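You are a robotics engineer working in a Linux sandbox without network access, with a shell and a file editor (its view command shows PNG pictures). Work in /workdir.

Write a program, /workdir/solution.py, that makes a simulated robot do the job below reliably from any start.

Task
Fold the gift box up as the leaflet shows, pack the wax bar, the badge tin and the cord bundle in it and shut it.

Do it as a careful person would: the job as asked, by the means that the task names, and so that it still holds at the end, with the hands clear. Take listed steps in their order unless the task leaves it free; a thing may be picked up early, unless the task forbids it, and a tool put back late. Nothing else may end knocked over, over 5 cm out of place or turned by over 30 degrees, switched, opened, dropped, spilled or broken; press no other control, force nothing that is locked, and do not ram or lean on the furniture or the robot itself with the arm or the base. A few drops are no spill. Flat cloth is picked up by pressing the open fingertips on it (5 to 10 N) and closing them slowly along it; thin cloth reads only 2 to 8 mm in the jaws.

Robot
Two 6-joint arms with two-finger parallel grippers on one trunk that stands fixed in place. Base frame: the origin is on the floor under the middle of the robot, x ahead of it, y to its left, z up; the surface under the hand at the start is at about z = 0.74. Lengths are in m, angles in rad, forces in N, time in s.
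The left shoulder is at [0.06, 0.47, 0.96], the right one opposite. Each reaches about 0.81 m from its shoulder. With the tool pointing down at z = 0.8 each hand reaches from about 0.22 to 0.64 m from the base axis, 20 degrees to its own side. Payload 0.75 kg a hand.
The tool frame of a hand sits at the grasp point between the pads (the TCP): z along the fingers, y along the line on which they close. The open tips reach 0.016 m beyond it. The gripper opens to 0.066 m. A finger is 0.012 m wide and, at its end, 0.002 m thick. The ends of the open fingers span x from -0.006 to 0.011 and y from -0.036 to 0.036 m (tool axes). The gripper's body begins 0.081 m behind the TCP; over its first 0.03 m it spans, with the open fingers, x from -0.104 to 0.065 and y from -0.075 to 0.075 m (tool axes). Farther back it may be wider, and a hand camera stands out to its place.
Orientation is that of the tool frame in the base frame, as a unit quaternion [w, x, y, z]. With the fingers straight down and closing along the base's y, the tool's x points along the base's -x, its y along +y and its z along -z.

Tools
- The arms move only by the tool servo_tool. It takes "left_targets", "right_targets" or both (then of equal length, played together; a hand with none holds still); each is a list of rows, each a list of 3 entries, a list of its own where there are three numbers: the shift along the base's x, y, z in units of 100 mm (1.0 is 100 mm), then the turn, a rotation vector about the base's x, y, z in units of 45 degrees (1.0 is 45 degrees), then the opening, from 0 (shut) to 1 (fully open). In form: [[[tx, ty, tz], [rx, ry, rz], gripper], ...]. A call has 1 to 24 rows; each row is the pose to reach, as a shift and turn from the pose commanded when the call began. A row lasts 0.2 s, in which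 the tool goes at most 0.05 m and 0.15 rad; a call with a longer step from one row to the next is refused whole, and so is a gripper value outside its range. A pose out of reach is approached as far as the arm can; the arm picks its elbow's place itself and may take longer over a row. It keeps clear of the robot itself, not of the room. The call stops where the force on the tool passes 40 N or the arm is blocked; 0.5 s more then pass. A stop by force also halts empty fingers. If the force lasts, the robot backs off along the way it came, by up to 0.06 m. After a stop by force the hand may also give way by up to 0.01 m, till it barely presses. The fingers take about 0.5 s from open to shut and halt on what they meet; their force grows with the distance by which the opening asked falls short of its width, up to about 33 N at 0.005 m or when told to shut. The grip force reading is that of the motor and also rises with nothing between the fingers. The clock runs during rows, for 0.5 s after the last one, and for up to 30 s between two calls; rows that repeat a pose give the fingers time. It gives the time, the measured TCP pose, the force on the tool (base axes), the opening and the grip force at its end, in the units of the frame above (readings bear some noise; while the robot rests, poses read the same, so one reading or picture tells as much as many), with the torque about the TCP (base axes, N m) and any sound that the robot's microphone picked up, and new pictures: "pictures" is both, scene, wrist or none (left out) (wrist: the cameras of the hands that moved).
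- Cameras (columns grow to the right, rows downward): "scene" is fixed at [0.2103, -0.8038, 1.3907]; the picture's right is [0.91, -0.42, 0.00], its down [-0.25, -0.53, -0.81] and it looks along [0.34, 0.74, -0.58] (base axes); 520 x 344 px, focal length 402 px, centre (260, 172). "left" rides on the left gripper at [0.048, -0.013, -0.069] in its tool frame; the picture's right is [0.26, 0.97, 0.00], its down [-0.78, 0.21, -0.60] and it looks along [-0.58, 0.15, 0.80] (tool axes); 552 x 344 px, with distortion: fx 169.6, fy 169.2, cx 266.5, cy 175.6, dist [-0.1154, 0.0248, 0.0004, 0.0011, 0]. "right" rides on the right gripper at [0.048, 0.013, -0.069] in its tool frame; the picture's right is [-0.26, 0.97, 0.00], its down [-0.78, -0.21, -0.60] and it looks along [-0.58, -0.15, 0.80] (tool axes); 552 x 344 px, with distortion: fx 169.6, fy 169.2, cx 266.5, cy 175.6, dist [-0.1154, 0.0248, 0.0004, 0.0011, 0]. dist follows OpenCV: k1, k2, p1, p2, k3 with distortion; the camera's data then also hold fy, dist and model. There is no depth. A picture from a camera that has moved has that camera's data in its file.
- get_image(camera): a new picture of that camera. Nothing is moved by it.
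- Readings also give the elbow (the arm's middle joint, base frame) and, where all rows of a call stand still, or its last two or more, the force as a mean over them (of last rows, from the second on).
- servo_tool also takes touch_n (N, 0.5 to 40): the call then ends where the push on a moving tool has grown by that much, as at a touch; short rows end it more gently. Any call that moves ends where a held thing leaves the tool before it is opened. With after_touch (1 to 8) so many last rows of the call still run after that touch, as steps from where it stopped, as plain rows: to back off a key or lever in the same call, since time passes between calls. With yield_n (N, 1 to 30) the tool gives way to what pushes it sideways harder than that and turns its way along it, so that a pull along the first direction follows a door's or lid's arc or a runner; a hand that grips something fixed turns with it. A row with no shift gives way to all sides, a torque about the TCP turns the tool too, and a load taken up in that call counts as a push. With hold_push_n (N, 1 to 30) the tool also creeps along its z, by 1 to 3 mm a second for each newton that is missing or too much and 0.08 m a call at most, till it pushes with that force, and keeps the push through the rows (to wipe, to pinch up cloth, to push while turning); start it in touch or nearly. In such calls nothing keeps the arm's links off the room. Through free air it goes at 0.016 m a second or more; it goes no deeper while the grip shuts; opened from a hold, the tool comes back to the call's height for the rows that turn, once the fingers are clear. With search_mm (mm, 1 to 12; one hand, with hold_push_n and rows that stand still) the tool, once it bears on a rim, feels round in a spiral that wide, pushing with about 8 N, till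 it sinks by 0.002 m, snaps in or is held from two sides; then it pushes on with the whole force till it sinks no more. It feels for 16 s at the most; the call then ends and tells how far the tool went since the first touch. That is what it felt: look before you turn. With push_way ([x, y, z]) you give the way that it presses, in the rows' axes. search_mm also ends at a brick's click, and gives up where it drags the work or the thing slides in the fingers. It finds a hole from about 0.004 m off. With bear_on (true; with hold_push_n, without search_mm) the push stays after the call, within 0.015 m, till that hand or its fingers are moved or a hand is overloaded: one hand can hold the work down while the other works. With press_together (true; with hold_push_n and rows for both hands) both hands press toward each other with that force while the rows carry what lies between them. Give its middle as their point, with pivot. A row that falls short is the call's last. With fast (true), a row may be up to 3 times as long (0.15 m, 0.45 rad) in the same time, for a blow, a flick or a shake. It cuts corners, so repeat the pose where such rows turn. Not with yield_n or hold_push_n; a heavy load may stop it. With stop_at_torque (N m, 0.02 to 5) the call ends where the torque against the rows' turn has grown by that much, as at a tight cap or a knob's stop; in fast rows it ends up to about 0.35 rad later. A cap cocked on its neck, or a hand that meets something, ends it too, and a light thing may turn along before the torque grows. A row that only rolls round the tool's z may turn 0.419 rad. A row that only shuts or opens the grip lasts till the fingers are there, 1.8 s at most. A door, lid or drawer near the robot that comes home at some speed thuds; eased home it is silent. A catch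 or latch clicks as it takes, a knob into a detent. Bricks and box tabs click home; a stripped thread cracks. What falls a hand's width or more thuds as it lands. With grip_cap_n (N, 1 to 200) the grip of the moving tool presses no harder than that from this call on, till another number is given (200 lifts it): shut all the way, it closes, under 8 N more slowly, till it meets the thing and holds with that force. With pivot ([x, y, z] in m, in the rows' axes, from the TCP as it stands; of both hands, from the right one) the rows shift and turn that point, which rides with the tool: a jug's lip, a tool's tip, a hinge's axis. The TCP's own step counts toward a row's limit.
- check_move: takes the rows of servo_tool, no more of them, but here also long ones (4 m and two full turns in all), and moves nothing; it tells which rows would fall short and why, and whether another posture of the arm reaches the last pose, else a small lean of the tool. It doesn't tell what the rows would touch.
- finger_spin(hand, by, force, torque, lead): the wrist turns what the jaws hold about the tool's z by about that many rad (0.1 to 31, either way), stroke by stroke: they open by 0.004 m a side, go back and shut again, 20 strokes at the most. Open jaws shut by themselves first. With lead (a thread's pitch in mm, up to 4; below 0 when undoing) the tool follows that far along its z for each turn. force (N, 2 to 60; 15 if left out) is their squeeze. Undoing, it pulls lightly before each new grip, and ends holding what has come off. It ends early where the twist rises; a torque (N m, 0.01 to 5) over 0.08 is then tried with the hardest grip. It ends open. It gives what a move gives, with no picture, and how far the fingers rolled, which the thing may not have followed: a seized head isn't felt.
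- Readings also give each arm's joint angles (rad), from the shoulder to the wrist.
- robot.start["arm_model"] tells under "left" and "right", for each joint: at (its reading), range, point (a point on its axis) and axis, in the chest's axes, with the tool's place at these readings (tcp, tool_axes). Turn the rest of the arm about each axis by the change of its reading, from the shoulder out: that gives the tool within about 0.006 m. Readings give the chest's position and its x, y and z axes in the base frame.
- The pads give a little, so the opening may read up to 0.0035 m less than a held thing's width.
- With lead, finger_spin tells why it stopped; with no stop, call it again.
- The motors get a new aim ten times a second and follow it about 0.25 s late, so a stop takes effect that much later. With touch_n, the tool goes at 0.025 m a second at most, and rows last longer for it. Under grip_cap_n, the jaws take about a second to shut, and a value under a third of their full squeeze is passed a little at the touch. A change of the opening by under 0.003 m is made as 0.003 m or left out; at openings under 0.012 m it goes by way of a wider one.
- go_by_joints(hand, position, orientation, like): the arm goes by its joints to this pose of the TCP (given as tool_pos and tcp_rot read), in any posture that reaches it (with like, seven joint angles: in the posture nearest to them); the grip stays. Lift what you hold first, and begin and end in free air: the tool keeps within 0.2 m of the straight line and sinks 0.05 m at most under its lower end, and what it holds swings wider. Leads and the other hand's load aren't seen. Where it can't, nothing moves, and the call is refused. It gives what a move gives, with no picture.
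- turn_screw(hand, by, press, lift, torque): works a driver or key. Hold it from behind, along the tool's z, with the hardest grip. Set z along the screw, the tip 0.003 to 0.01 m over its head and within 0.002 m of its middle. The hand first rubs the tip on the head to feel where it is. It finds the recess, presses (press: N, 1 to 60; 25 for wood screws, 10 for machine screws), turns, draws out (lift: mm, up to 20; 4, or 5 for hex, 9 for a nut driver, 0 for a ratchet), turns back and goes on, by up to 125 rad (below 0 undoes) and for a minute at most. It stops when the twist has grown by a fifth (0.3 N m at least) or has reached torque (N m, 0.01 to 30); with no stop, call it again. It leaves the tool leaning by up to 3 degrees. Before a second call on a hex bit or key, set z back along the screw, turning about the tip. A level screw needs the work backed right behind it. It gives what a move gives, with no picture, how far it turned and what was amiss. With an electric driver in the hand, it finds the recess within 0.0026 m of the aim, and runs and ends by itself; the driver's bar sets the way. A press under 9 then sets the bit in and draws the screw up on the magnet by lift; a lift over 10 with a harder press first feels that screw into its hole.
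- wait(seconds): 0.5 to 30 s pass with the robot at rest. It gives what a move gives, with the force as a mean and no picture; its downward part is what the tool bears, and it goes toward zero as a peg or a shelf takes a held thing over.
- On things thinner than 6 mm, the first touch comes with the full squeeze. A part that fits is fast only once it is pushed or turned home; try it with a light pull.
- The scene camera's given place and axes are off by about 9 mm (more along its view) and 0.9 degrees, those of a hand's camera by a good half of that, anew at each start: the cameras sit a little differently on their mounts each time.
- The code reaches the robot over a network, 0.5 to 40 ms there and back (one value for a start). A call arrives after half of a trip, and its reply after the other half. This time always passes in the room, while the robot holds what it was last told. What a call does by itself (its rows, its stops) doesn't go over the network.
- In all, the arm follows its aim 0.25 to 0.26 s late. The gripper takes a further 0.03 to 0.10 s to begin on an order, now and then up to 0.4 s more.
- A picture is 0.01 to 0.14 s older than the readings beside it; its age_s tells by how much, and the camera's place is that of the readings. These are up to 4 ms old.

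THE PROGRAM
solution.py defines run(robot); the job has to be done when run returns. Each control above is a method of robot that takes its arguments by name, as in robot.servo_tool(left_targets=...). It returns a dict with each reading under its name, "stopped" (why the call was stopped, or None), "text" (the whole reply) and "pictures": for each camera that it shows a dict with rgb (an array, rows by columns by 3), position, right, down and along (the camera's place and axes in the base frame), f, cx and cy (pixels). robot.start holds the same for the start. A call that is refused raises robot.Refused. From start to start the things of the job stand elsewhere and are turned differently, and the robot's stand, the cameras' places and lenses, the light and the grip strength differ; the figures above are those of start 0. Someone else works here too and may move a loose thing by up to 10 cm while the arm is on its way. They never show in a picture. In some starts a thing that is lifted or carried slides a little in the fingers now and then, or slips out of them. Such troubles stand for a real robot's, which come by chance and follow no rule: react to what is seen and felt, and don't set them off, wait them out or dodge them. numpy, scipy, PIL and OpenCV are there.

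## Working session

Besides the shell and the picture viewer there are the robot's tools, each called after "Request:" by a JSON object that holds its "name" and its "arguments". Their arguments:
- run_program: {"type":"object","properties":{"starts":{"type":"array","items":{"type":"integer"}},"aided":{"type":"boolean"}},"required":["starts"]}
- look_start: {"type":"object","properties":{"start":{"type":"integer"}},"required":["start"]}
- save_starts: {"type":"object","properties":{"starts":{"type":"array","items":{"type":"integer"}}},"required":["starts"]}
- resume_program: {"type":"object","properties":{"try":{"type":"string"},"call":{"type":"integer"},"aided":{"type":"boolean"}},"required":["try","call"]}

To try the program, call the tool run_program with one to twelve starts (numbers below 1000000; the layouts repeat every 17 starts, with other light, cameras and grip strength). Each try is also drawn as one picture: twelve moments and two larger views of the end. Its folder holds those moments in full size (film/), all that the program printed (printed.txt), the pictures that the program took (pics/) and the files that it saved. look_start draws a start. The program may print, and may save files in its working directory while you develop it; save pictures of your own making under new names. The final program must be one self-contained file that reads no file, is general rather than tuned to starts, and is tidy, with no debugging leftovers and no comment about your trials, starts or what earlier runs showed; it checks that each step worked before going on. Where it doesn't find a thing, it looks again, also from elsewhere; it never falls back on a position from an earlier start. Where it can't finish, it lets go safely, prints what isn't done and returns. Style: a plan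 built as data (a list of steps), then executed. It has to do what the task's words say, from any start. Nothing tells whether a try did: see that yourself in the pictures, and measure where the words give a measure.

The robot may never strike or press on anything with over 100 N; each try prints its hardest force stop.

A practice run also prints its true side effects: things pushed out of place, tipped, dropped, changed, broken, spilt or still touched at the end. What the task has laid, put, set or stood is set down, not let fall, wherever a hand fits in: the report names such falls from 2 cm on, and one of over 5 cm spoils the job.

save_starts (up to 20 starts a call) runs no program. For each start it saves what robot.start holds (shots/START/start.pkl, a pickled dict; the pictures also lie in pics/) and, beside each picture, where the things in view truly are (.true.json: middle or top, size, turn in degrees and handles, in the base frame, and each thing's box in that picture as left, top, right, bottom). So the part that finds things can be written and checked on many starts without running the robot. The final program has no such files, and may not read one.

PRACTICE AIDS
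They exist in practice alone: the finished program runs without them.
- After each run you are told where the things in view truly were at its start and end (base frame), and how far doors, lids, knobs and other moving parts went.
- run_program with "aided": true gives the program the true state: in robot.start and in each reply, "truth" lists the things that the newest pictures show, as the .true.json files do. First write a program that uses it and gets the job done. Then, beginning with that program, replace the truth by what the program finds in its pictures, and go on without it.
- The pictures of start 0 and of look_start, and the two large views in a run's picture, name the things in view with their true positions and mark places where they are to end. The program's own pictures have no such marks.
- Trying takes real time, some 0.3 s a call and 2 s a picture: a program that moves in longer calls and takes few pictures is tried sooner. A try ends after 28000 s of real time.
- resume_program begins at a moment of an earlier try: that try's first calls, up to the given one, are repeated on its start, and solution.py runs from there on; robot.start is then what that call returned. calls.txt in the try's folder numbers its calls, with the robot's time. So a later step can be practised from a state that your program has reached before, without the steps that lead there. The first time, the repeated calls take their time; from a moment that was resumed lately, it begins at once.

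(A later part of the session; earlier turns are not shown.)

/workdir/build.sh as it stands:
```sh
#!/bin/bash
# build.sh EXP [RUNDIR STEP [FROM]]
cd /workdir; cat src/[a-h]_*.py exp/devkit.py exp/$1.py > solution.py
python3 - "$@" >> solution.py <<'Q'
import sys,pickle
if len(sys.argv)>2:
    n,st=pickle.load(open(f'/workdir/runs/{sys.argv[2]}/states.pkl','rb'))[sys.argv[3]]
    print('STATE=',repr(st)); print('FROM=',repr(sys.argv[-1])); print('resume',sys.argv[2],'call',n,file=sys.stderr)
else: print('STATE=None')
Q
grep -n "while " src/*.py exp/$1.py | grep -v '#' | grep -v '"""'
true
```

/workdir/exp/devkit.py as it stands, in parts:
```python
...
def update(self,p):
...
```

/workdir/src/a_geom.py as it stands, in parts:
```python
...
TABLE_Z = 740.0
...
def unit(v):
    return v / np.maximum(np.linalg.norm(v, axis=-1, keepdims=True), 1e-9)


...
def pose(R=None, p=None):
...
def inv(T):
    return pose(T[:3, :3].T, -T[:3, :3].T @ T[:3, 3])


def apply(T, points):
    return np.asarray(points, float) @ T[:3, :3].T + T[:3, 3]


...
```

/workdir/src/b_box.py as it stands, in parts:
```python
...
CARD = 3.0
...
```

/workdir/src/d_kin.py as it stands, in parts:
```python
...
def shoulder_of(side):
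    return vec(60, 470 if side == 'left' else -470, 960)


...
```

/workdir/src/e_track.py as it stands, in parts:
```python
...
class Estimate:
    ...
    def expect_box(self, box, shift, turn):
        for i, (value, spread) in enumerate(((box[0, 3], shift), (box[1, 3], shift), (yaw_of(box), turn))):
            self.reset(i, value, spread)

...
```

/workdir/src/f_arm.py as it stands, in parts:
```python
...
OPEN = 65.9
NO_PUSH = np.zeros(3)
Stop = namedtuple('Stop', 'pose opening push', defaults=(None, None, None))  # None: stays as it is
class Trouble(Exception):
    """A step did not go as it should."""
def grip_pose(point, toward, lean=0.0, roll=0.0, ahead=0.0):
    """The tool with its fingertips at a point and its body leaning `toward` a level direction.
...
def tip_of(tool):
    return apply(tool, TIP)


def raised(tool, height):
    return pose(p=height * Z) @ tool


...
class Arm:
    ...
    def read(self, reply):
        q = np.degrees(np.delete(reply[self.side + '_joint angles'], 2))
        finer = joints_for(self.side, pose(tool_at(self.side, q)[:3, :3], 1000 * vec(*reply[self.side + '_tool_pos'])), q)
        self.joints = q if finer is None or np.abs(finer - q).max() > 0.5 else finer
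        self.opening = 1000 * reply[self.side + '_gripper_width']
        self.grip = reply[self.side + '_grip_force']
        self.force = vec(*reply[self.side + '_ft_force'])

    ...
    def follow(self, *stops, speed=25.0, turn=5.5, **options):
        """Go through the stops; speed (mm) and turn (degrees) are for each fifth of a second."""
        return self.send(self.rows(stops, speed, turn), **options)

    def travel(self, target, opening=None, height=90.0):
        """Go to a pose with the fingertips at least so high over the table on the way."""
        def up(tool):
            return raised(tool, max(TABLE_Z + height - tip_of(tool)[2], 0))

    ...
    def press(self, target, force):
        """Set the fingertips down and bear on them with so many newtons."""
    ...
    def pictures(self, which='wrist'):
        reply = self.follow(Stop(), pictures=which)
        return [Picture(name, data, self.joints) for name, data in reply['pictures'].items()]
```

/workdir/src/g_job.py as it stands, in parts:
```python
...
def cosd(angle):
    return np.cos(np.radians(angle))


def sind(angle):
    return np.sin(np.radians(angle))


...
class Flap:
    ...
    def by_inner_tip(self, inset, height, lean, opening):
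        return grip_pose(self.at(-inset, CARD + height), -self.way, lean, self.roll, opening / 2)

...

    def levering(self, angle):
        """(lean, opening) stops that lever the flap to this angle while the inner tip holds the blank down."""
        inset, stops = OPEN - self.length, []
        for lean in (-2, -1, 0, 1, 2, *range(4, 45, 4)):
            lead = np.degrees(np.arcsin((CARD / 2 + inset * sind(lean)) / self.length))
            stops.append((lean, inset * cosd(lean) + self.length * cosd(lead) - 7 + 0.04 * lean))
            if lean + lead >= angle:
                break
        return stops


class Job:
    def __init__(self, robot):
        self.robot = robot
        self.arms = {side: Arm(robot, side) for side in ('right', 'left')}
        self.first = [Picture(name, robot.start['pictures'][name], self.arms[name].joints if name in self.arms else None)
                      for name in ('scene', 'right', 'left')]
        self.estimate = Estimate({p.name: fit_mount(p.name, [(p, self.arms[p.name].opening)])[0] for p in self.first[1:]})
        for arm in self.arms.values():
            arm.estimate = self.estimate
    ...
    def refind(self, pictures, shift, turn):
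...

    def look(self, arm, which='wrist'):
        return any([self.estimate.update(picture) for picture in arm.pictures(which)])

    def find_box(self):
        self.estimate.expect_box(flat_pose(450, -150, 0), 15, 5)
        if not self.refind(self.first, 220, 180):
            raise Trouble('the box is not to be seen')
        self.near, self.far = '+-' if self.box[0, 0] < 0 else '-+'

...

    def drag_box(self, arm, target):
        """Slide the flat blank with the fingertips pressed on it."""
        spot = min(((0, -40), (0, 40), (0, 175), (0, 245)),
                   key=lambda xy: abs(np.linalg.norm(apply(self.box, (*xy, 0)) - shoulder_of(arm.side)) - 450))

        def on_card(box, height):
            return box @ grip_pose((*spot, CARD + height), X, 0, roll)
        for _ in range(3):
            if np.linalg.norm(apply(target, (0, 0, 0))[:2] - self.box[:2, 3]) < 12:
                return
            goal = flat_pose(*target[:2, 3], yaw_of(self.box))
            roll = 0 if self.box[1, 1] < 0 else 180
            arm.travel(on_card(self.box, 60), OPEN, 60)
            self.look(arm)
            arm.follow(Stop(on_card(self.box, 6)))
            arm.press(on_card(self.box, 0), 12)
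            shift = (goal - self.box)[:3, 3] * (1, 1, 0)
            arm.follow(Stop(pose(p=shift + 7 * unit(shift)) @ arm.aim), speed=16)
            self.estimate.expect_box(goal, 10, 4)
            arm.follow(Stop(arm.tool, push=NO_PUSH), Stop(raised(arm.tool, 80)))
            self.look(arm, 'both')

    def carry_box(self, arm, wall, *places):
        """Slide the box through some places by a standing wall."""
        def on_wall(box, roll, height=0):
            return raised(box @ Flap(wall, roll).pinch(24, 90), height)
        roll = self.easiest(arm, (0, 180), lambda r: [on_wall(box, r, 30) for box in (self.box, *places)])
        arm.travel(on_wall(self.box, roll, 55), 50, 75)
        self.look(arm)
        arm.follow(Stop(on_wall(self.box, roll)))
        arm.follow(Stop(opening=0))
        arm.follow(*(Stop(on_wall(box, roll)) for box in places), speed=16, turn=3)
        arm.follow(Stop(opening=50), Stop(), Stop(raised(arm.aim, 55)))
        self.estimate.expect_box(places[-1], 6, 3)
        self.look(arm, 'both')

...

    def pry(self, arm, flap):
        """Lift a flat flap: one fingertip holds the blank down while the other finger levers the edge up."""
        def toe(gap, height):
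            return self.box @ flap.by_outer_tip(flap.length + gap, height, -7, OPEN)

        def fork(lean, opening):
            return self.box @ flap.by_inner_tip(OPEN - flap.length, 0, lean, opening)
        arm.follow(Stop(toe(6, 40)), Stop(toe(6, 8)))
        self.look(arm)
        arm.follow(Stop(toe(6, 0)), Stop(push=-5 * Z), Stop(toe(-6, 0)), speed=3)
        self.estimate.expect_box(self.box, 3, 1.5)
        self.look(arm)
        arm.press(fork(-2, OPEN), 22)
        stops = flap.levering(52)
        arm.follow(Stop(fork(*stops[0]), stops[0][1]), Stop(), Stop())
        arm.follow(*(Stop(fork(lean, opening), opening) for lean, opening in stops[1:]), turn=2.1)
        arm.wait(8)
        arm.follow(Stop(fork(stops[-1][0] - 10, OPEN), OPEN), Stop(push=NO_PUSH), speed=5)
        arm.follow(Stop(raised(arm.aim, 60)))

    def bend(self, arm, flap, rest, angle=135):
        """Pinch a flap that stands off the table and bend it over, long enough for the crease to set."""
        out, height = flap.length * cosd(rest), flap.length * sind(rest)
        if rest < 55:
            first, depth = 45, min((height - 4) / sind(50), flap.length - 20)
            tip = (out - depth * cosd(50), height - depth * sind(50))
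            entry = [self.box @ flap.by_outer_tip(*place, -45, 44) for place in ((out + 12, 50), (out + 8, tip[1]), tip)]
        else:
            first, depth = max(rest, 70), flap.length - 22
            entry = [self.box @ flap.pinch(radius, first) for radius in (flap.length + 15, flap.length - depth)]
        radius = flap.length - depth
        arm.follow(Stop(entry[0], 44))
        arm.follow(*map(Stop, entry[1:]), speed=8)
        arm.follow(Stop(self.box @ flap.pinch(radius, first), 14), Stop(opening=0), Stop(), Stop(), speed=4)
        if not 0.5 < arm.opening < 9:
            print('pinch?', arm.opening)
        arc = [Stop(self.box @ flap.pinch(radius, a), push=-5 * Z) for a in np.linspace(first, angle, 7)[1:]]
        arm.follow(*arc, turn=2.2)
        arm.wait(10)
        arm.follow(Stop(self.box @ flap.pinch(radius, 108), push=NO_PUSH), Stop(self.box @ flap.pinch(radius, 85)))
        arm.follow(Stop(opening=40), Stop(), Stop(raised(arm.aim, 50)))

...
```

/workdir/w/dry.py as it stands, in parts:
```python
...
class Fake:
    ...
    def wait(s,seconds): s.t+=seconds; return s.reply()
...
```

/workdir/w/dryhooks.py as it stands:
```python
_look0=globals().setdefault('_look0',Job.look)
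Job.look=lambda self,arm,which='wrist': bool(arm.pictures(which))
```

Request:
{"name": "run_program", "arguments": {"starts": [7,0,3], "aided": true}}

```text
start 7: the program ran to its end; ended at 151 s after 78 calls; force stops 0; side effects: none; picture: runs/021_start7/film.png
truly, at the start (base frame, m): gift box middle [0.39, -0.269, 0.741], turned 163.0 degrees; wax bar middle [0.559, 0.059, 0.749], turned -61.0 degrees; gift box inside top [0.39, -0.27, 0.743], turned 163.0 degrees; badge tin middle [0.614, -0.123, 0.749], turned 26.0 degrees; cord bundle middle [0.511, -0.057, 0.749], turned -6.0 degrees; gift box right side middle [0.292, -0.24, 0.741], turned to -0.0 degrees (shut 90.0, open 0.0); gift box back wall middle [0.36, -0.371, 0.741], turned to -0.0 degrees (shut 90.0, open 0.0); gift box right back ear middle [0.262, -0.342, 0.741], turned to 0.0 degrees (shut 90.0, open 0.0); gift box front wall middle [0.421, -0.166, 0.741], turned to -0.0 degrees (shut 90.0, open 0.0); gift box right front ear middle [0.323, -0.137, 0.741], turned to -0.0 degrees (shut 90.0, open 0.0); gift box left side middle [0.488, -0.298, 0.741], turned to -0.0 degrees (shut 90.0, open 0.0); gift box wall top middle [0.429, -0.138, 0.741], turned to -0.0 degrees (shut 90.0, open 0.0); gift box left back ear middle [0.457, -0.4, 0.741], turned to 0.0 degrees (shut 90.0, open 0.0); gift box inner wall middle [0.437, -0.111, 0.741], turned to 0.0 degrees (shut 90.0, open 0.0); gift box left front ear middle [0.518, -0.195, 0.741], turned to -0.0 degrees (shut 90.0, open 0.0); gift box lid middle [0.331, -0.469, 0.741], turned to 0.0 degrees (shut 90.0, open 0.0)
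truly, at the end (base frame, m): gift box middle [0.468, -0.301, 0.742], turned 158.0 degrees; wax bar middle [0.559, 0.059, 0.749], turned -61.0 degrees; gift box inside top [0.467, -0.302, 0.743], turned 158.0 degrees; badge tin middle [0.614, -0.123, 0.749], turned 26.0 degrees; cord bundle middle [0.511, -0.057, 0.749], turned -6.0 degrees; gift box right side middle [0.373, -0.262, 0.742], turned to 1.1 degrees (shut 90.0, open 0.0); gift box right front ear middle [0.414, -0.163, 0.742], turned to 0.0 degrees (shut 90.0, open 0.0); gift box right back ear middle [0.333, -0.361, 0.742], turned to 0.1 degrees (shut 90.0, open 0.0); gift box front wall middle [0.508, -0.201, 0.742], turned to 0.1 degrees (shut 90.0, open 0.0); gift box back wall middle [0.427, -0.4, 0.742], turned to 0.0 degrees (shut 90.0, open 0.0); gift box wall top middle [0.519, -0.175, 0.742], turned to -0.0 degrees (shut 90.0, open 0.0); gift box inner wall middle [0.53, -0.148, 0.742], turned to -0.0 degrees (shut 90.0, open 0.0); gift box left side middle [0.562, -0.339, 0.742], turned to 0.0 degrees (shut 90.0, open 0.0); gift box left front ear middle [0.603, -0.24, 0.742], turned to 0.0 degrees (shut 90.0, open 0.0); gift box right lid wing middle [0.303, -0.463, 0.742], turned to 0.0 degrees (shut 90.0, open 0.0); gift box left back ear middle [0.522, -0.438, 0.742], turned to 0.0 degrees (shut 90.0, open 0.0)
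truly, parts that move: gift box right side turns from 90 (shut) to 0 (open) degrees: -0 at the start, -0 to 1.2 on the way, 1.1 at the end; gift box back wall turns from 90 (shut) to 0 (open) degrees: -0 at the start, -0 to -0 on the way, 0 at the end; gift box right back ear turns from 90 (shut) to 0 (open) degrees: 0 at the start, 0 to 0.1 on the way, 0.1 at the end; gift box front wall turns from 90 (shut) to 0 (open) degrees: -0 at the start, -0 to 0.1 on the way, 0.1 at the end; gift box right front ear turns from 90 (shut) to 0 (open) degrees: -0 at the start, -0 to -0 on the way, 0 at the end; gift box left side turns from 90 (shut) to 0 (open) degrees: -0 at the start, -0 to -0 on the way, 0 at the end; gift box wall top turns from 90 (shut) to 0 (open) degrees: -0 at the start, -0 to -0 on the way, -0 at the end; gift box left back ear turns from 90 (shut) to 0 (open) degrees: 0 at the start, 0 to 0 on the way, 0 at the end
3 97s look_at_flap.travel r [84 -0 80] L0 e[-1.0 -0.1 -0.3] F[-4 -5 -2] w66.0/0 | 462,-302,158 
#54 look r 133/4/6 moved[ 4.5 -0.3 -0.2] err[-0.6 -1.9 -0.6] s+=1(1)
#55 99s pry.follow r [102 2 10] L7 e[0.9 2.3 -2.1] F[-1 -0 3] w66.0/0 | 462,-302,158 
#56 look r 113/2/1 moved[-0.   0.4  0. ] err[-0.7 -1.4 -0.6] 
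#57 102s pry.follow r [101 2 4] L6 e[12.5 2.3 -0.2] F[12 11 22] w66.0/0 | 462,-302,158 
#58 look r 112/2/0 moved[ 0.2 -0.5  0.1] err[-0.5 -1.9 -0.5] 
#59 105s pry.press r [100 1 2] L2 e[5.7 0.7 0.1] F[7 6 25] w65.0/0 | 462,-302,158 
#60 106s pry.press r [100 1 2] L2 e[5.6 0.7 0.1] F[7 5 26] w65.0/0 | 463,-302,158 
#61 106s pry.press r [100 1 2] L2 e[5.7 0.6 0.2] F[6 5 20] w65.0/0 | 463,-302,158 
#62 108s pry.follow r [97 0 2] L2 e[6.4 0.1 0.3] F[8 7 22] w58.8/0 | 462,-302,158 
#63 113s pry.follow r [88 0 22] L40 e[5.3 0.4 0.6] F[9 9 23] w55.9/0 | 463,-301,158 
#64 121s wait r [88 -0 22] L40 e[4.7 -0.1 0.6] F[8 5 22] w55.9/0 | 464,-301,158 
#65 123s pry.follow r [93 -1 20] L30 e[2.9 -0.9 0.8] F[-0 -1 2] w65.5/0 | 466,-301,158 
#66 124s pry.follow r [92 -1 79] L30 e[1.5 -1.5 -0.0] F[1 -0 -4] w66.0/0 | 466,-301,158 
#67 126s look_at_flap.travel r [84 -0 80] L0 e[-0.8 -0.1 0.0] F[-4 -4 -3] w66.0/0 | 466,-301,158 
#68 look r 131/5/6 moved[ 4.1  0.7 -0.2] err[-0.4 -2.2 -0.7] s+=0(1)
#69 128s pry.follow r [101 1 10] L7 e[0.5 1.1 -1.8] F[-1 -0 2] w66.0/0 | 466,-301,158 
#70 look r 112/4/1 moved[-0.2  0.6  0.1] err[-0.5 -1.6 -0.6] 
#71 131s pry.follow r [101 1 4] L6 e[11.7 1.3 -0.3] F[11 7 16] w66.0/1 | 466,-301,158 
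#72 look r 110/3/0 moved[ 0.  -0.5 -0. ] err[-0.5 -2.1 -0.7] 
#73 134s pry.press r [100 0 2] L2 e[5.5 0.3 0.0] F[5 4 22] w65.5/0 | 466,-301,158 
#74 135s pry.follow r [98 0 2] L2 e[6.6 0.1 0.2] F[8 4 24] w59.3/2 | 466,-301,158 
#75 140s pry.follow r [88 0 21] L40 e[4.8 0.2 0.0] F[11 9 29] w54.7/0 | 466,-301,158 
#76 148s wait r [87 -0 21] L40 e[4.3 -0.2 0.1] F[9 8 28] w54.7/0 | 467,-301,158 
#77 150s pry.follow r [94 -1 20] L30 e[4.4 -0.6 0.9] F[1 -1 -0] w65.8/0 | 468,-301,158 
#78 151s pry.follow r [94 -2 78] L30 e[3.7 -2.2 -1.9] F[-0 -0 -4] w66.0/0 | 468,-301,158 
FAILED   File "solution.py", line 1097, in <lambda>
    ('side1',lambda j:j.fold('side'+j.near,70)),
                      ~~~~~~^^^^^^^^^^^^^^^^^^
  File "solution.py", line 992, in fold
    raise Trouble(f'the {crease} does not stay up')
<run_path>.Trouble: the side+ does not stay up

END call 78 real 174s s+=1 back=0 be+=0 front=0 fe+=0 s-=0 rim=-0 be-=0 inner=-0 fe-=0 lid=0 w+=0

start 0: the program ran to its end; ended at 178 s after 70 calls; force stops 0; side effects: none; picture: runs/021_start0/film.png
truly, at the start (base frame, m): gift box middle [0.423, -0.214, 0.741], turned 26.0 degrees; wax bar middle [0.605, 0.078, 0.749], turned -110.0 degrees; gift box inside top [0.422, -0.213, 0.743], turned 26.0 degrees; badge tin middle [0.432, 0.215, 0.749], turned -55.0 degrees; cord bundle middle [0.718, 0.209, 0.749], turned 79.0 degrees; gift box back wall middle [0.376, -0.118, 0.741], turned to -0.0 degrees (shut 90.0, open 0.0); gift box right back ear middle [0.468, -0.074, 0.741], turned to 0.0 degrees (shut 90.0, open 0.0); gift box left back ear middle [0.284, -0.162, 0.741], turned to 0.0 degrees (shut 90.0, open 0.0); gift box lid middle [0.332, -0.026, 0.741], turned to 0.0 degrees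 (shut 90.0, open 0.0); gift box right side middle [0.515, -0.17, 0.741], turned to -0.0 degrees (shut 90.0, open 0.0); gift box left side middle [0.33, -0.258, 0.741], turned to -0.0 degrees (shut 90.0, open 0.0); gift box right lid wing middle [0.414, 0.017, 0.741], turned to 0.0 degrees (shut 90.0, open 0.0); gift box left lid wing middle [0.248, -0.062, 0.741], turned to 0.0 degrees (shut 90.0, open 0.0); gift box front wall middle [0.469, -0.311, 0.741], turned to -0.0 degrees (shut 90.0, open 0.0); gift box right front ear middle [0.561, -0.267, 0.741], turned to -0.0 degrees (shut 90.0, open 0.0); gift box left front ear middle [0.377, -0.355, 0.741], turned to -0.0 degrees (shut 90.0, open 0.0)
truly, at the end (base frame, m): gift box middle [0.499, -0.416, 0.742], turned 22.0 degrees; wax bar middle [0.605, 0.078, 0.749], turned -110.0 degrees; gift box inside top [0.498, -0.414, 0.743], turned 22.0 degrees; badge tin middle [0.432, 0.215, 0.749], turned -55.0 degrees; cord bundle middle [0.718, 0.209, 0.749], turned 79.0 degrees; gift box left back ear middle [0.365, -0.354, 0.741], turned to 0.0 degrees (shut 90.0, open 0.0); gift box left side middle [0.404, -0.453, 0.742], turned to -0.0 degrees (shut 90.0, open 0.0); gift box back wall middle [0.459, -0.316, 0.741], turned to 0.0 degrees (shut 90.0, open 0.0); gift box left lid wing middle [0.335, -0.252, 0.742], turned to 0.0 degrees (shut 90.0, open 0.0); gift box lid middle [0.422, -0.221, 0.741], turned to 0.0 degrees (shut 90.0, open 0.0); gift box left front ear middle [0.444, -0.553, 0.742], turned to 0.1 degrees (shut 90.0, open 0.0); gift box right back ear middle [0.554, -0.279, 0.742], turned to 0.0 degrees (shut 90.0, open 0.0); gift box front wall middle [0.538, -0.515, 0.742], turned to 0.0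 degrees (shut 90.0, open 0.0); gift box right side middle [0.594, -0.378, 0.742], turned to 0.0 degrees (shut 90.0, open 0.0); gift box right lid wing middle [0.506, -0.184, 0.742], turned to 0.0 degrees (shut 90.0, open 0.0); gift box wall top middle [0.549, -0.542, 0.742], turned to -0.1 degrees (shut 90.0, open 0.0)
truly, parts that move: gift box back wall turns from 90 (shut) to 0 (open) degrees: -0 at the start, -0 to -0 on the way, 0 at the end; gift box right back ear turns from 90 (shut) to 0 (open) degrees: 0 at the start, 0 to 0 on the way, 0 at the end; gift box left back ear turns from 90 (shut) to 0 (open) degrees: 0 at the start, 0 to 0 on the way, 0 at the end; gift box lid turns from 90 (shut) to 0 (open) degrees: 0 at the start, 0 to 0 on the way, 0 at the end; gift box right side turns from 90 (shut) to 0 (open) degrees: -0 at the start, -0 to -0 on the way, 0 at the end; gift box left side turns from 90 (shut) to 0 (open) degrees: -0 at the start, -0 to 0.1 on the way, -0 at the end; gift box right lid wing turns from 90 (shut) to 0 (open) degrees: 0 at the start, 0 to 0 on the way, 0 at the end; gift box left lid wing turns from 90 (shut) to 0 (open) degrees: 0 at the start, 0 to 0 on the way, 0 at the end
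88 35 78] L0 e[0.2 -0.0 -2.0] F[1 -0 -3] w50.0/0 | 474,-410,20 
#45 look s 20/97/5 REJECTED moved[0. 0. 0.] err[ -2.7  -8.2 130. ] s-=77(-0)
#45 look r 5/71/23 REJECTED moved[0. 0. 0.] err[ -2.7  -8.2 130. ] s-=77(-0)
== side2 at call 45
#46 116s look_at_flap.travel r [84 0 80] L0 e[-0.7 0.2 -0.5] F[-4 -3 -2] w65.9/0 | 474,-410,20 
#47 look r 23/95/10 REJECTED moved[0. 0. 0.] err[ -2.7  -8.2 130. ] s-=77(-0)
#48 118s pry.follow r [101 1 13] L7 e[0.6 0.6 0.6] F[-1 0 3] w65.9/0 | 474,-410,20 
#49 look r 19/87/7 REJECTED moved[0. 0. 0.] err[ -2.7  -8.2 130. ] s-=77(-0)
#50 121s pry.follow r [97 -2 7] L6 e[8.3 -1.7 2.6] F[11 6 23] w65.9/1 | 479,-410,21 
#51 look r 14/83/0 REJECTED moved[0. 0. 0.] err[ -7.7  -8.2 129. ] s-=77(-0)
#52 124s pry.press r [97 -2 4] L2 e[2.3 -1.7 2.2] F[5 3 26] w65.9/0 | 479,-410,21 
#53 124s pry.press r [97 -2 4] L2 e[2.3 -1.7 2.0] F[4 2 23] w65.9/0 | 479,-410,21 
#54 126s pry.follow r [99 -1 3] L1 e[7.7 -1.4 1.5] F[10 4 26] w59.8/3 | 480,-411,21 
#55 131s pry.follow r [89 -2 21] L40 e[5.8 -1.6 0.5] F[12 7 24] w55.8/0 | 481,-411,21 
#56 139s wait r [87 -2 22] L40 e[4.1 -2.3 0.8] F[10 5 24] w56.2/0 | 483,-411,20 
#57 140s pry.follow r [93 -3 20] L30 e[2.9 -3.0 0.9] F[-1 -3 -1] w65.9/0 | 485,-412,20 
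#58 142s pry.follow r [92 -2 78] L30 e[1.6 -2.3 -1.1] F[1 1 -3] w65.9/0 | 484,-412,20 
#59 144s look_at_flap.travel r [85 -0 80] L0 e[0.5 -0.2 -0.1] F[-4 -4 -2] w65.9/0 | 484,-412,20 
#60 look r 20/96/13 REJECTED moved[0. 0. 0.] err[-12.7  -6.2 130. ] s+=29(0) s-=77(0)
#61 147s bend.follow r [118 -0 65] L45 e[0.1 -0.1 -0.2] F[-0 -2 2] w43.9/0 | 484,-412,20 
#62 150s bend.follow r [89 0 20] L45 e[0.4 0.1 0.7] F[3 3 4] w43.6/0 | 499,-416,22 
#63 151s bend.follow r [93 0 18] L45 e[-0.4 0.3 -0.3] F[-0 -1 1] w0.0/25 | 499,-416,22 
pinch? 0.0
#65 161s bend.follow r [58 0 16] L45 e[-1.2 0.3 -2.9] F[6 3 3] w0.0/25 | 499,-416,22 
#65 161s bend.follow r [58 0 16] L45 e[-1.2 0.3 -2.9] F[6 3 3] w0.0/25 | 499,-416,22 
#66 171s wait r [57 -0 16] L45 e[-2.6 -0.1 -2.8] F[3 1 2] w0.0/25 | 499,-416,22 
#67 174s bend.follow r [79 -1 25] L5 e[0.1 -1.0 -0.6] F[-4 -4 -2] w0.0/25 | 499,-416,22 
#68 176s bend.follow r [80 0 74] L5 e[1.1 0.3 -1.5] F[1 0 -4] w40.0/0 | 499,-416,22 
#69 177s look_at_flap.travel r [85 0 80] L0 e[0.9 0.2 0.1] F[5 3 1] w65.9/0 | 499,-416,22 
#70 look r 13/100/5 REJECTED moved[0. 0. 0.] err[-27.7  -2.2 128. ] s+=77(0) s-=77(-0)
END call 70 real 174s back=0 be+=0 be-=0 lid=0 s+=0 s-=-0 w+=0 w-=0 front=0 fe+=0 fe-=0 rim=-0 inner=0 flap=0

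start 3: the program ran to its end; ended at 151 s after 73 calls; force stops 0; side effects: none; picture: runs/021_start3/film.png
truly, at the start (base frame, m): gift box middle [0.429, -0.108, 0.741], turned -167.0 degrees; wax bar middle [0.587, 0.271, 0.749], turned 76.0 degrees; gift box inside top [0.43, -0.11, 0.743], turned -167.0 degrees; badge tin middle [0.638, 0.165, 0.749], turned 11.0 degrees; cord bundle middle [0.559, 0.081, 0.749], turned -19.0 degrees; gift box right side middle [0.33, -0.13, 0.741], turned to -0.0 degrees (shut 90.0, open 0.0); gift box right back ear middle [0.353, -0.234, 0.741], turned to 0.0 degrees (shut 90.0, open 0.0); gift box right front ear middle [0.306, -0.025, 0.741], turned to -0.0 degrees (shut 90.0, open 0.0); gift box back wall middle [0.453, -0.213, 0.741], turned to -0.0 degrees (shut 90.0, open 0.0); gift box front wall middle [0.406, -0.003, 0.741], turned to -0.0 degrees (shut 90.0, open 0.0); gift box wall top middle [0.399, 0.025, 0.741], turned to -0.0 degrees (shut 90.0, open 0.0); gift box inner wall middle [0.393, 0.053, 0.741], turned to 0.0 degrees (shut 90.0, open 0.0); gift box right lid wing middle [0.386, -0.335, 0.741], turned to 0.0 degrees (shut 90.0, open 0.0); gift box left side middle [0.529, -0.086, 0.741], turned to -0.0 degrees (shut 90.0, open 0.0); gift box lid middle [0.475, -0.312, 0.741], turned to 0.0 degrees (shut 90.0, open 0.0); gift box left back ear middle [0.552, -0.19, 0.741], turned to 0.0 degrees (shut 90.0, open 0.0)
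truly, at the end (base frame, m): gift box middle [0.475, -0.258, 0.742], turned -173.0 degrees; wax bar middle [0.587, 0.271, 0.749], turned 76.0 degrees; gift box inside top [0.476, -0.26, 0.743], turned -173.0 degrees; badge tin middle [0.638, 0.165, 0.749], turned 11.0 degrees; cord bundle middle [0.559, 0.081, 0.749], turned -19.0 degrees; gift box right side middle [0.374, -0.27, 0.742], turned to 0.8 degrees (shut 90.0, open 0.0); gift box right front ear middle [0.362, -0.163, 0.742], turned to -0.0 degrees (shut 90.0, open 0.0); gift box right back ear middle [0.386, -0.376, 0.742], turned to 0.0 degrees (shut 90.0, open 0.0); gift box front wall middle [0.463, -0.152, 0.742], turned to 0.1 degrees (shut 90.0, open 0.0); gift box back wall middle [0.488, -0.365, 0.742], turned to 0.0 degrees (shut 90.0, open 0.0); gift box wall top middle [0.46, -0.123, 0.742], turned to -0.0 degrees (shut 90.0, open 0.0); gift box inner wall middle [0.457, -0.095, 0.742], turned to -0.0 degrees (shut 90.0, open 0.0); gift box left side middle [0.577, -0.247, 0.742], turned to 0.0 degrees (shut 90.0, open 0.0); gift box left front ear middle [0.564, -0.14, 0.742], turned to 0.0 degrees (shut 90.0, open 0.0); gift box right lid wing middle [0.409, -0.48, 0.742], turned to 0.0 degrees (shut 90.0, open 0.0); gift box left back ear middle [0.589, -0.353, 0.742], turned to 0.0 degrees (shut 90.0, open 0.0)
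truly, parts that move: gift box right side turns from 90 (shut) to 0 (open) degrees: -0 at the start, -0 to 0.8 on the way, 0.8 at the end; gift box right back ear turns from 90 (shut) to 0 (open) degrees: 0 at the start, 0 to 0 on the way, 0 at the end; gift box right front ear turns from 90 (shut) to 0 (open) degrees: -0 at the start, -0 to -0 on the way, -0 at the end; gift box back wall turns from 90 (shut) to 0 (open) degrees: -0 at the start, -0 to -0 on the way, 0 at the end; gift box front wall turns from 90 (shut) to 0 (open) degrees: -0 at the start, -0 to 0.1 on the way, 0.1 at the end; gift box wall top turns from 90 (shut) to 0 (open) degrees: -0 at the start, -0 to -0 on the way, -0 at the end; gift box inner wall turns from 90 (shut) to 0 (open) degrees: 0 at the start, 0 to 0 on the way, -0 at the end; gift box right lid wing turns from 90 (shut) to 0 (open) degrees: 0 at the start, 0 to 0 on the way, 0 at the end
65.1/0 | 464,-262,-173 
#49 96s pry.follow r [91 -1 78] L30 e[1.2 -1.2 -1.2] F[0 0 -3] w65.7/0 | 464,-262,-173 
#50 98s look_at_flap.travel r [84 -1 81] L0 e[-0.5 -0.6 1.4] F[-6 -2 -2] w65.7/0 | 464,-262,-173 
#51 look r 133/6/7 moved[ 4.8  1.3 -0. ] err[-10.1  -0.4  -0.3] s+=-0(1)
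#52 100s pry.follow r [102 0 13] L7 e[1.0 0.3 1.3] F[-2 -0 2] w65.7/0 | 464,-262,-173 
#53 look r 117/7/1 moved[0.1 0.4 0.1] err[-9.9  0.  -0.2] 
#54 104s pry.follow r [103 1 3] L5 e[14.0 1.3 -0.7] F[18 4 22] w66.0/1 | 464,-262,-173 
#55 look r 112/3/0 moved[ 0.3 -0.  -0.1] err[-9.7  0.  -0.3] 
#56 106s pry.press r [99 -1 2] L1 e[4.3 -0.8 0.3] F[7 1 23] w64.8/0 | 468,-261,-174 
#57 107s pry.follow r [96 -1 2] L2 e[5.0 -0.7 0.2] F[8 2 23] w58.2/0 | 467,-261,-174 
#58 112s pry.follow r [86 -1 22] L40 e[3.4 -0.9 0.9] F[16 5 28] w54.6/0 | 467,-261,-173 
#59 121s wait r [85 -2 22] L40 e[2.4 -1.7 1.0] F[13 5 28] w54.6/0 | 468,-260,-173 
#60 122s pry.follow r [92 -2 21] L30 e[1.6 -1.6 1.7] F[-1 -1 2] w65.7/0 | 470,-260,-173 
#61 123s pry.follow r [92 -1 77] L30 e[1.6 -0.9 -2.8] F[1 -0 -4] w66.0/0 | 470,-260,-173 
#62 125s look_at_flap.travel r [84 -1 80] L0 e[-0.3 -0.7 -0.3] F[-6 -2 -2] w66.0/0 | 470,-260,-173 
#63 look r 133/7/7 moved[5.3 2.  0. ] err[-10.4   0.   -0.3] s+=-0(1)
#64 128s pry.follow r [102 0 10] L7 e[1.6 0.5 -1.8] F[-1 1 2] w66.0/0 | 470,-260,-173 
#65 look r 117/3/0 moved[-0.   0.2  0. ] err[-10.5   0.2  -0.3] 
#66 131s pry.follow r [103 -0 4] L5 e[13.9 -0.1 -0.3] F[18 5 22] w66.0/0 | 470,-260,-173 
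#67 look r 111/2/0 moved[ 0.4 -0.1 -0.1] err[-10.1   0.1  -0.4] 
#68 133s pry.press r [100 -1 2] L1 e[5.1 -1.3 0.4] F[9 1 23] w65.4/0 | 473,-260,-174 
#69 134s pry.follow r [97 -1 2] L1 e[6.2 -1.1 0.2] F[10 2 25] w58.2/0 | 472,-260,-174 
#70 140s pry.follow r [87 -2 22] L40 e[4.3 -1.6 1.2] F[16 5 28] w54.9/0 | 473,-259,-174 
#71 148s wait r [86 -2 22] L40 e[3.2 -1.9 1.3] F[13 3 27] w55.2/0 | 474,-259,-173 
#72 150s pry.follow r [92 -2 21] L30 e[2.3 -2.2 2.0] F[-0 -1 3] w65.7/0 | 475,-258,-173 
#73 151s pry.follow r [91 -2 78] L30 e[0.9 -2.1 -1.8] F[0 0 -3] w66.0/0 | 475,-258,-173 
FAILED   File "solution.py", line 1097, in <lambda>
    ('side1',lambda j:j.fold('side'+j.near,70)),
                      ~~~~~~^^^^^^^^^^^^^^^^^^
  File "solution.py", line 992, in fold
    raise Trouble(f'the {crease} does not stay up')
<run_path>.Trouble: the side+ does not stay up

END call 73 real 167s s+=1 be+=0 fe+=-0 back=0 front=0 rim=-0 inner=-0 w+=0 s-=0 lid=0 be-=0 flap=0 w-=0 fe-=0
```

```bash
cd /workdir && sed -n 8,46p runs/021_start0/printed.txt | cut -c1-150
```

```text
#4 14s drag_box.travel r [1 -41 65] L0 e[1.0 -0.8 1.8] F[1 1 2] w65.9/0 | 423,-214,26 
#5 look r 166/6/1 moved[-0.5  0.9 -0.1] err[ 4.5  4.9 -0.3] 
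#6 16s drag_box.follow r [0 -42 10] L0 e[0.1 -1.7 0.9] F[1 -0 2] w65.9/0 | 423,-214,26 
#7 17s drag_box.press r [-0 -41 3] L0 e[-0.3 -1.2 0.3] F[-0 -0 16] w65.5/0 | 423,-214,26 
#8 18s drag_box.press r [-0 -41 3] L0 e[-0.3 -1.3 0.3] F[-2 0 14] w65.9/0 | 423,-214,26 
#9 23s drag_box.follow r [-92 -342 3] L0 e[6.0 10.7 0.2] F[-2 7 11] w65.9/0 | 471,-411,20 
#10 24s drag_box.follow r [2 -35 80] L0 e[-1.4 0.6 -2.9] F[-0 -0 -3] w65.9/0 | 471,-412,20 
#11 look s 144/1/134 REJECTED moved[0. 0. 0.] err[   2.9 -114.7    5.8] 
#11 look r 74/153/80 REJECTED moved[0. 0. 0.] err[   2.9 -114.7    5.8] 
== side1 at call 11
#13 32s look_at_flap.travel r [-84 -1 80] L0 e[0.1 -0.8 -0.2] F[4 -3 -3] w65.9/0 | 471,-412,20 
#13 32s look_at_flap.travel r [-84 -1 80] L0 e[0.1 -0.8 -0.2] F[4 -3 -3] w65.9/0 | 471,-412,20 
#14 look r 0/122/7 REJECTED moved[0. 0. 0.] err[   2.9 -114.7    5.8] 
#15 35s pry.follow r [-102 1 11] L7 e[-1.1 1.4 -0.8] F[2 -1 2] w65.9/0 | 471,-412,20 
#16 look r 4/92/1 REJECTED moved[0. 0. 0.] err[   2.9 -114.7    5.8] 
#17 38s pry.follow r [-102 0 3] L6 e[-13.1 0.4 -0.8] F[-15 6 20] w65.9/0 | 471,-412,20 
#18 look r 0/88/0 REJECTED moved[0. 0. 0.] err[   2.9 -114.7    5.8] 
#19 41s pry.press r [-100 -1 2] L2 e[-5.2 -0.5 0.0] F[-8 3 26] w65.2/0 | 472,-411,20 
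#20 41s pry.press r [-100 -1 2] L2 e[-5.2 -0.5 0.0] F[-10 5 24] w65.2/0 | 472,-411,20 
#21 42s pry.follow r [-97 -1 2] L2 e[-5.9 -0.9 0.0] F[-9 3 22] w58.3/0 | 472,-411,20 
#22 48s pry.follow r [-89 -1 21] L40 e[-5.7 -0.8 0.4] F[-13 6 25] w55.8/0 | 472,-411,20 
#23 56s wait r [-88 -1 21] L40 e[-5.4 -0.9 0.5] F[-12 4 25] w55.4/0 | 472,-411,20 
#24 58s pry.follow r [-92 -1 20] L30 e[-2.2 -0.8 0.7] F[3 -3 -2] w65.2/0 | 474,-410,20 
#25 59s pry.follow r [-92 -1 79] L30 e[-1.5 -1.5 -0.8] F[-1 1 -4] w65.5/0 | 474,-410,20 
#26 60s look_at_flap.travel r [-84 1 81] L0 e[0.6 1.0 0.8] F[4 -2 -2] w65.5/0 | 474,-410,20 
#27 look r 12/102/3 REJECTED moved[0. 0. 0.] err[  -0.1 -116.7    5.8] s-=29(-0)
#28 64s bend.follow r [-118 2 64] L45 e[-0.2 2.0 -1.5] F[1 -0 2] w43.6/0 | 474,-410,20 
#29 66s bend.follow r [-89 1 18] L45 e[-0.8 0.7 -1.3] F[-2 3 3] w43.6/0 | 474,-410,20 
#30 69s bend.follow r [-94 2 17] L45 e[-0.7 2.3 -1.6] F[1 -2 2] w0.0/26 | 474,-410,20 
pinch? 0.0
#32 78s bend.follow r [-59 1 14] L45 e[0.2 1.1 -4.0] F[-7 3 3] w0.0/26 | 474,-410,20 
#32 78s bend.follow r [-59 1 14] L45 e[0.2 1.1 -4.0] F[-7 3 3] w0.0/26 | 474,-410,20 
#33 89s wait r [-58 1 14] L45 e[1.4 0.6 -4.3] F[-4 2 1] w0.0/26 | 474,-410,20 
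#34 91s bend.follow r [-79 -0 25] L5 e[-0.1 -0.3 -0.1] F[4 -3 -3] w0.0/26 | 474,-410,20 
#35 93s bend.follow r [-79 1 75] L5 e[-0.1 1.2 -0.7] F[-1 0 -3] w40.0/0 | 474,-410,20 
#36 94s look_at_flap.travel r [-86 0 79] L0 e[-1.2 0.2 -0.7] F[-4 2 1] w65.9/0 | 474,-410,20 
#37 look r 13/95/3 REJECTED moved[0. 0. 0.] err[  -0.1 -116.7    5.8] s-=77(-0)
== align at call 37
place [ 471.3 -418.2] 150.0
```

```bash
cd /workdir && python3 - <<'Q'
s=open('src/g_job.py').read()
def swap(start,end,new):
    global s
    a=s.index(start); b=s.index(end,a) if end else len(s); s=s[:a]+new+s[b:]
swap("    def levering(self","class Job",'''    def levering(self, inset, angle):
        """(lean, opening) stops that lever the flap to this angle while the inner tip holds the blank down."""
        stops = []
        for lean in (-2, -1, 0, 1, 2, *range(4, 45, 4)):
            lead = np.degrees(np.arcsin((CARD / 2 + inset * sind(lean)) / self.length))
            stops.append((lean, inset * cosd(lean) + self.length * cosd(lead) - 6.5 + 0.04 * lean))
            if lean + lead >= angle:
                break
        return stops


''')
swap("    def look(self","    def find_box",'''    def glance(self, arm, which='wrist'):
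        return any([self.estimate.update(picture) for picture in arm.pictures(which)])

    def look(self, arm, which='wrist'):
        """Bring the estimate up to date; where the box is not as expected, search for it, also from higher up."""
        if self.glance(arm, which):
            return
        for attempt in range(3):
            if self.refind(arm.pictures('both'), 140, 36):
                return
            arm.travel(grip_pose(tip_of(arm.aim) * (1, 1, 0) + (-20 * attempt, 0, TABLE_Z + 150), Y), OPEN)
        raise Trouble('the box is not to be seen')

''')
swap("    def drag_box(self","    def carry_box",'''    def drag_box(self, arm, target):
        """Slide the flat blank, stretch by stretch, with the fingertips pressed on it."""
        def on_card(spot, height):
            return grip_pose(apply(self.box, (*spot, CARD + height)), Y)
        for _ in range(9):
            if np.linalg.norm((target - self.box)[:2, 3]) < 14:
                return
            spot = min(((0, -30), (0, 30), (0, 190), (0, 230)),
                       key=lambda xy: abs(np.linalg.norm(apply(self.box, (*xy, 0)) - shoulder_of(arm.side)) - 450))
            arm.travel(on_card(spot, 55), OPEN, 55)
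            self.look(arm)
            arm.follow(Stop(on_card(spot, 40)), Stop(on_card(spot, 6)))
            arm.press(on_card(spot, 0), 15)
            shift = (target - self.box)[:3, 3] * (1, 1, 0)
            shift = unit(shift) * min(np.linalg.norm(shift), 140)
            arm.follow(Stop(pose(p=shift + 8 * unit(shift)) @ arm.aim), speed=12)
            self.estimate.expect_box(pose(p=shift) @ self.box, 14, 4)
            arm.follow(Stop(arm.tool, push=NO_PUSH), Stop(raised(arm.tool, 60)))
            self.look(arm, 'both')
        raise Trouble('the box does not slide')

''')
swap("    def pry(self","    def bend",'''    def pry(self, arm, flap):
        """Lift a flat flap: one fingertip holds the blank down while the other finger levers the edge up."""
        def fork(inset, lean, opening, height=0):
            return self.box @ flap.by_inner_tip(inset, height, lean, opening)
        aim = wanted = OPEN - flap.length - 2.8
        arm.follow(Stop(fork(aim, -2, OPEN, 40)), Stop(fork(aim, -2, OPEN, 7)))
        for _ in range(4):
            self.glance(arm)
            arm.follow(Stop(fork(aim, -2, OPEN, 4)), Stop(fork(aim, -2, OPEN)), Stop(push=-10 * Z), speed=3)
            inset = (flap.point - apply(inv(self.box), tip_of(arm.tool))) @ flap.way + OPEN / 2
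            if abs(inset - wanted) < 2:
                break
            arm.follow(Stop(push=NO_PUSH), Stop(fork(aim, -2, OPEN, 7)), speed=3)
            aim += 0.8 * (wanted - inset)
        arm.press(fork(inset, -2, OPEN), 22)
        stops = flap.levering(inset, 52)
        arm.follow(Stop(fork(inset, *stops[0]), stops[0][1]), Stop(), Stop())
        arm.follow(*(Stop(fork(inset, lean, opening), opening) for lean, opening in stops[1:]), turn=2.1)
        arm.wait(8)
        arm.follow(Stop(fork(inset, stops[-1][0] - 10, OPEN), OPEN), Stop(push=NO_PUSH), speed=5)
        arm.follow(Stop(raised(arm.aim, 60)))

''')
open('src/g_job.py','w').write(s)
Q
sed -i "s/^Job.look=.*/Job.glance=lambda self,arm,which='wrist': bool(arm.pictures(which))/" w/dryhooks.py
./build.sh f2; timeout 280 python3 w/dry.py 7 | grep -v '^#'
```

```text
== find at call 2
== park at call 2
== drag at call 3
== side1 at call 10
== align at call 35
place [ 331.1 -315.2] 165.0
== side2 at call 42
END call 66 real 5s 
close: {}
```

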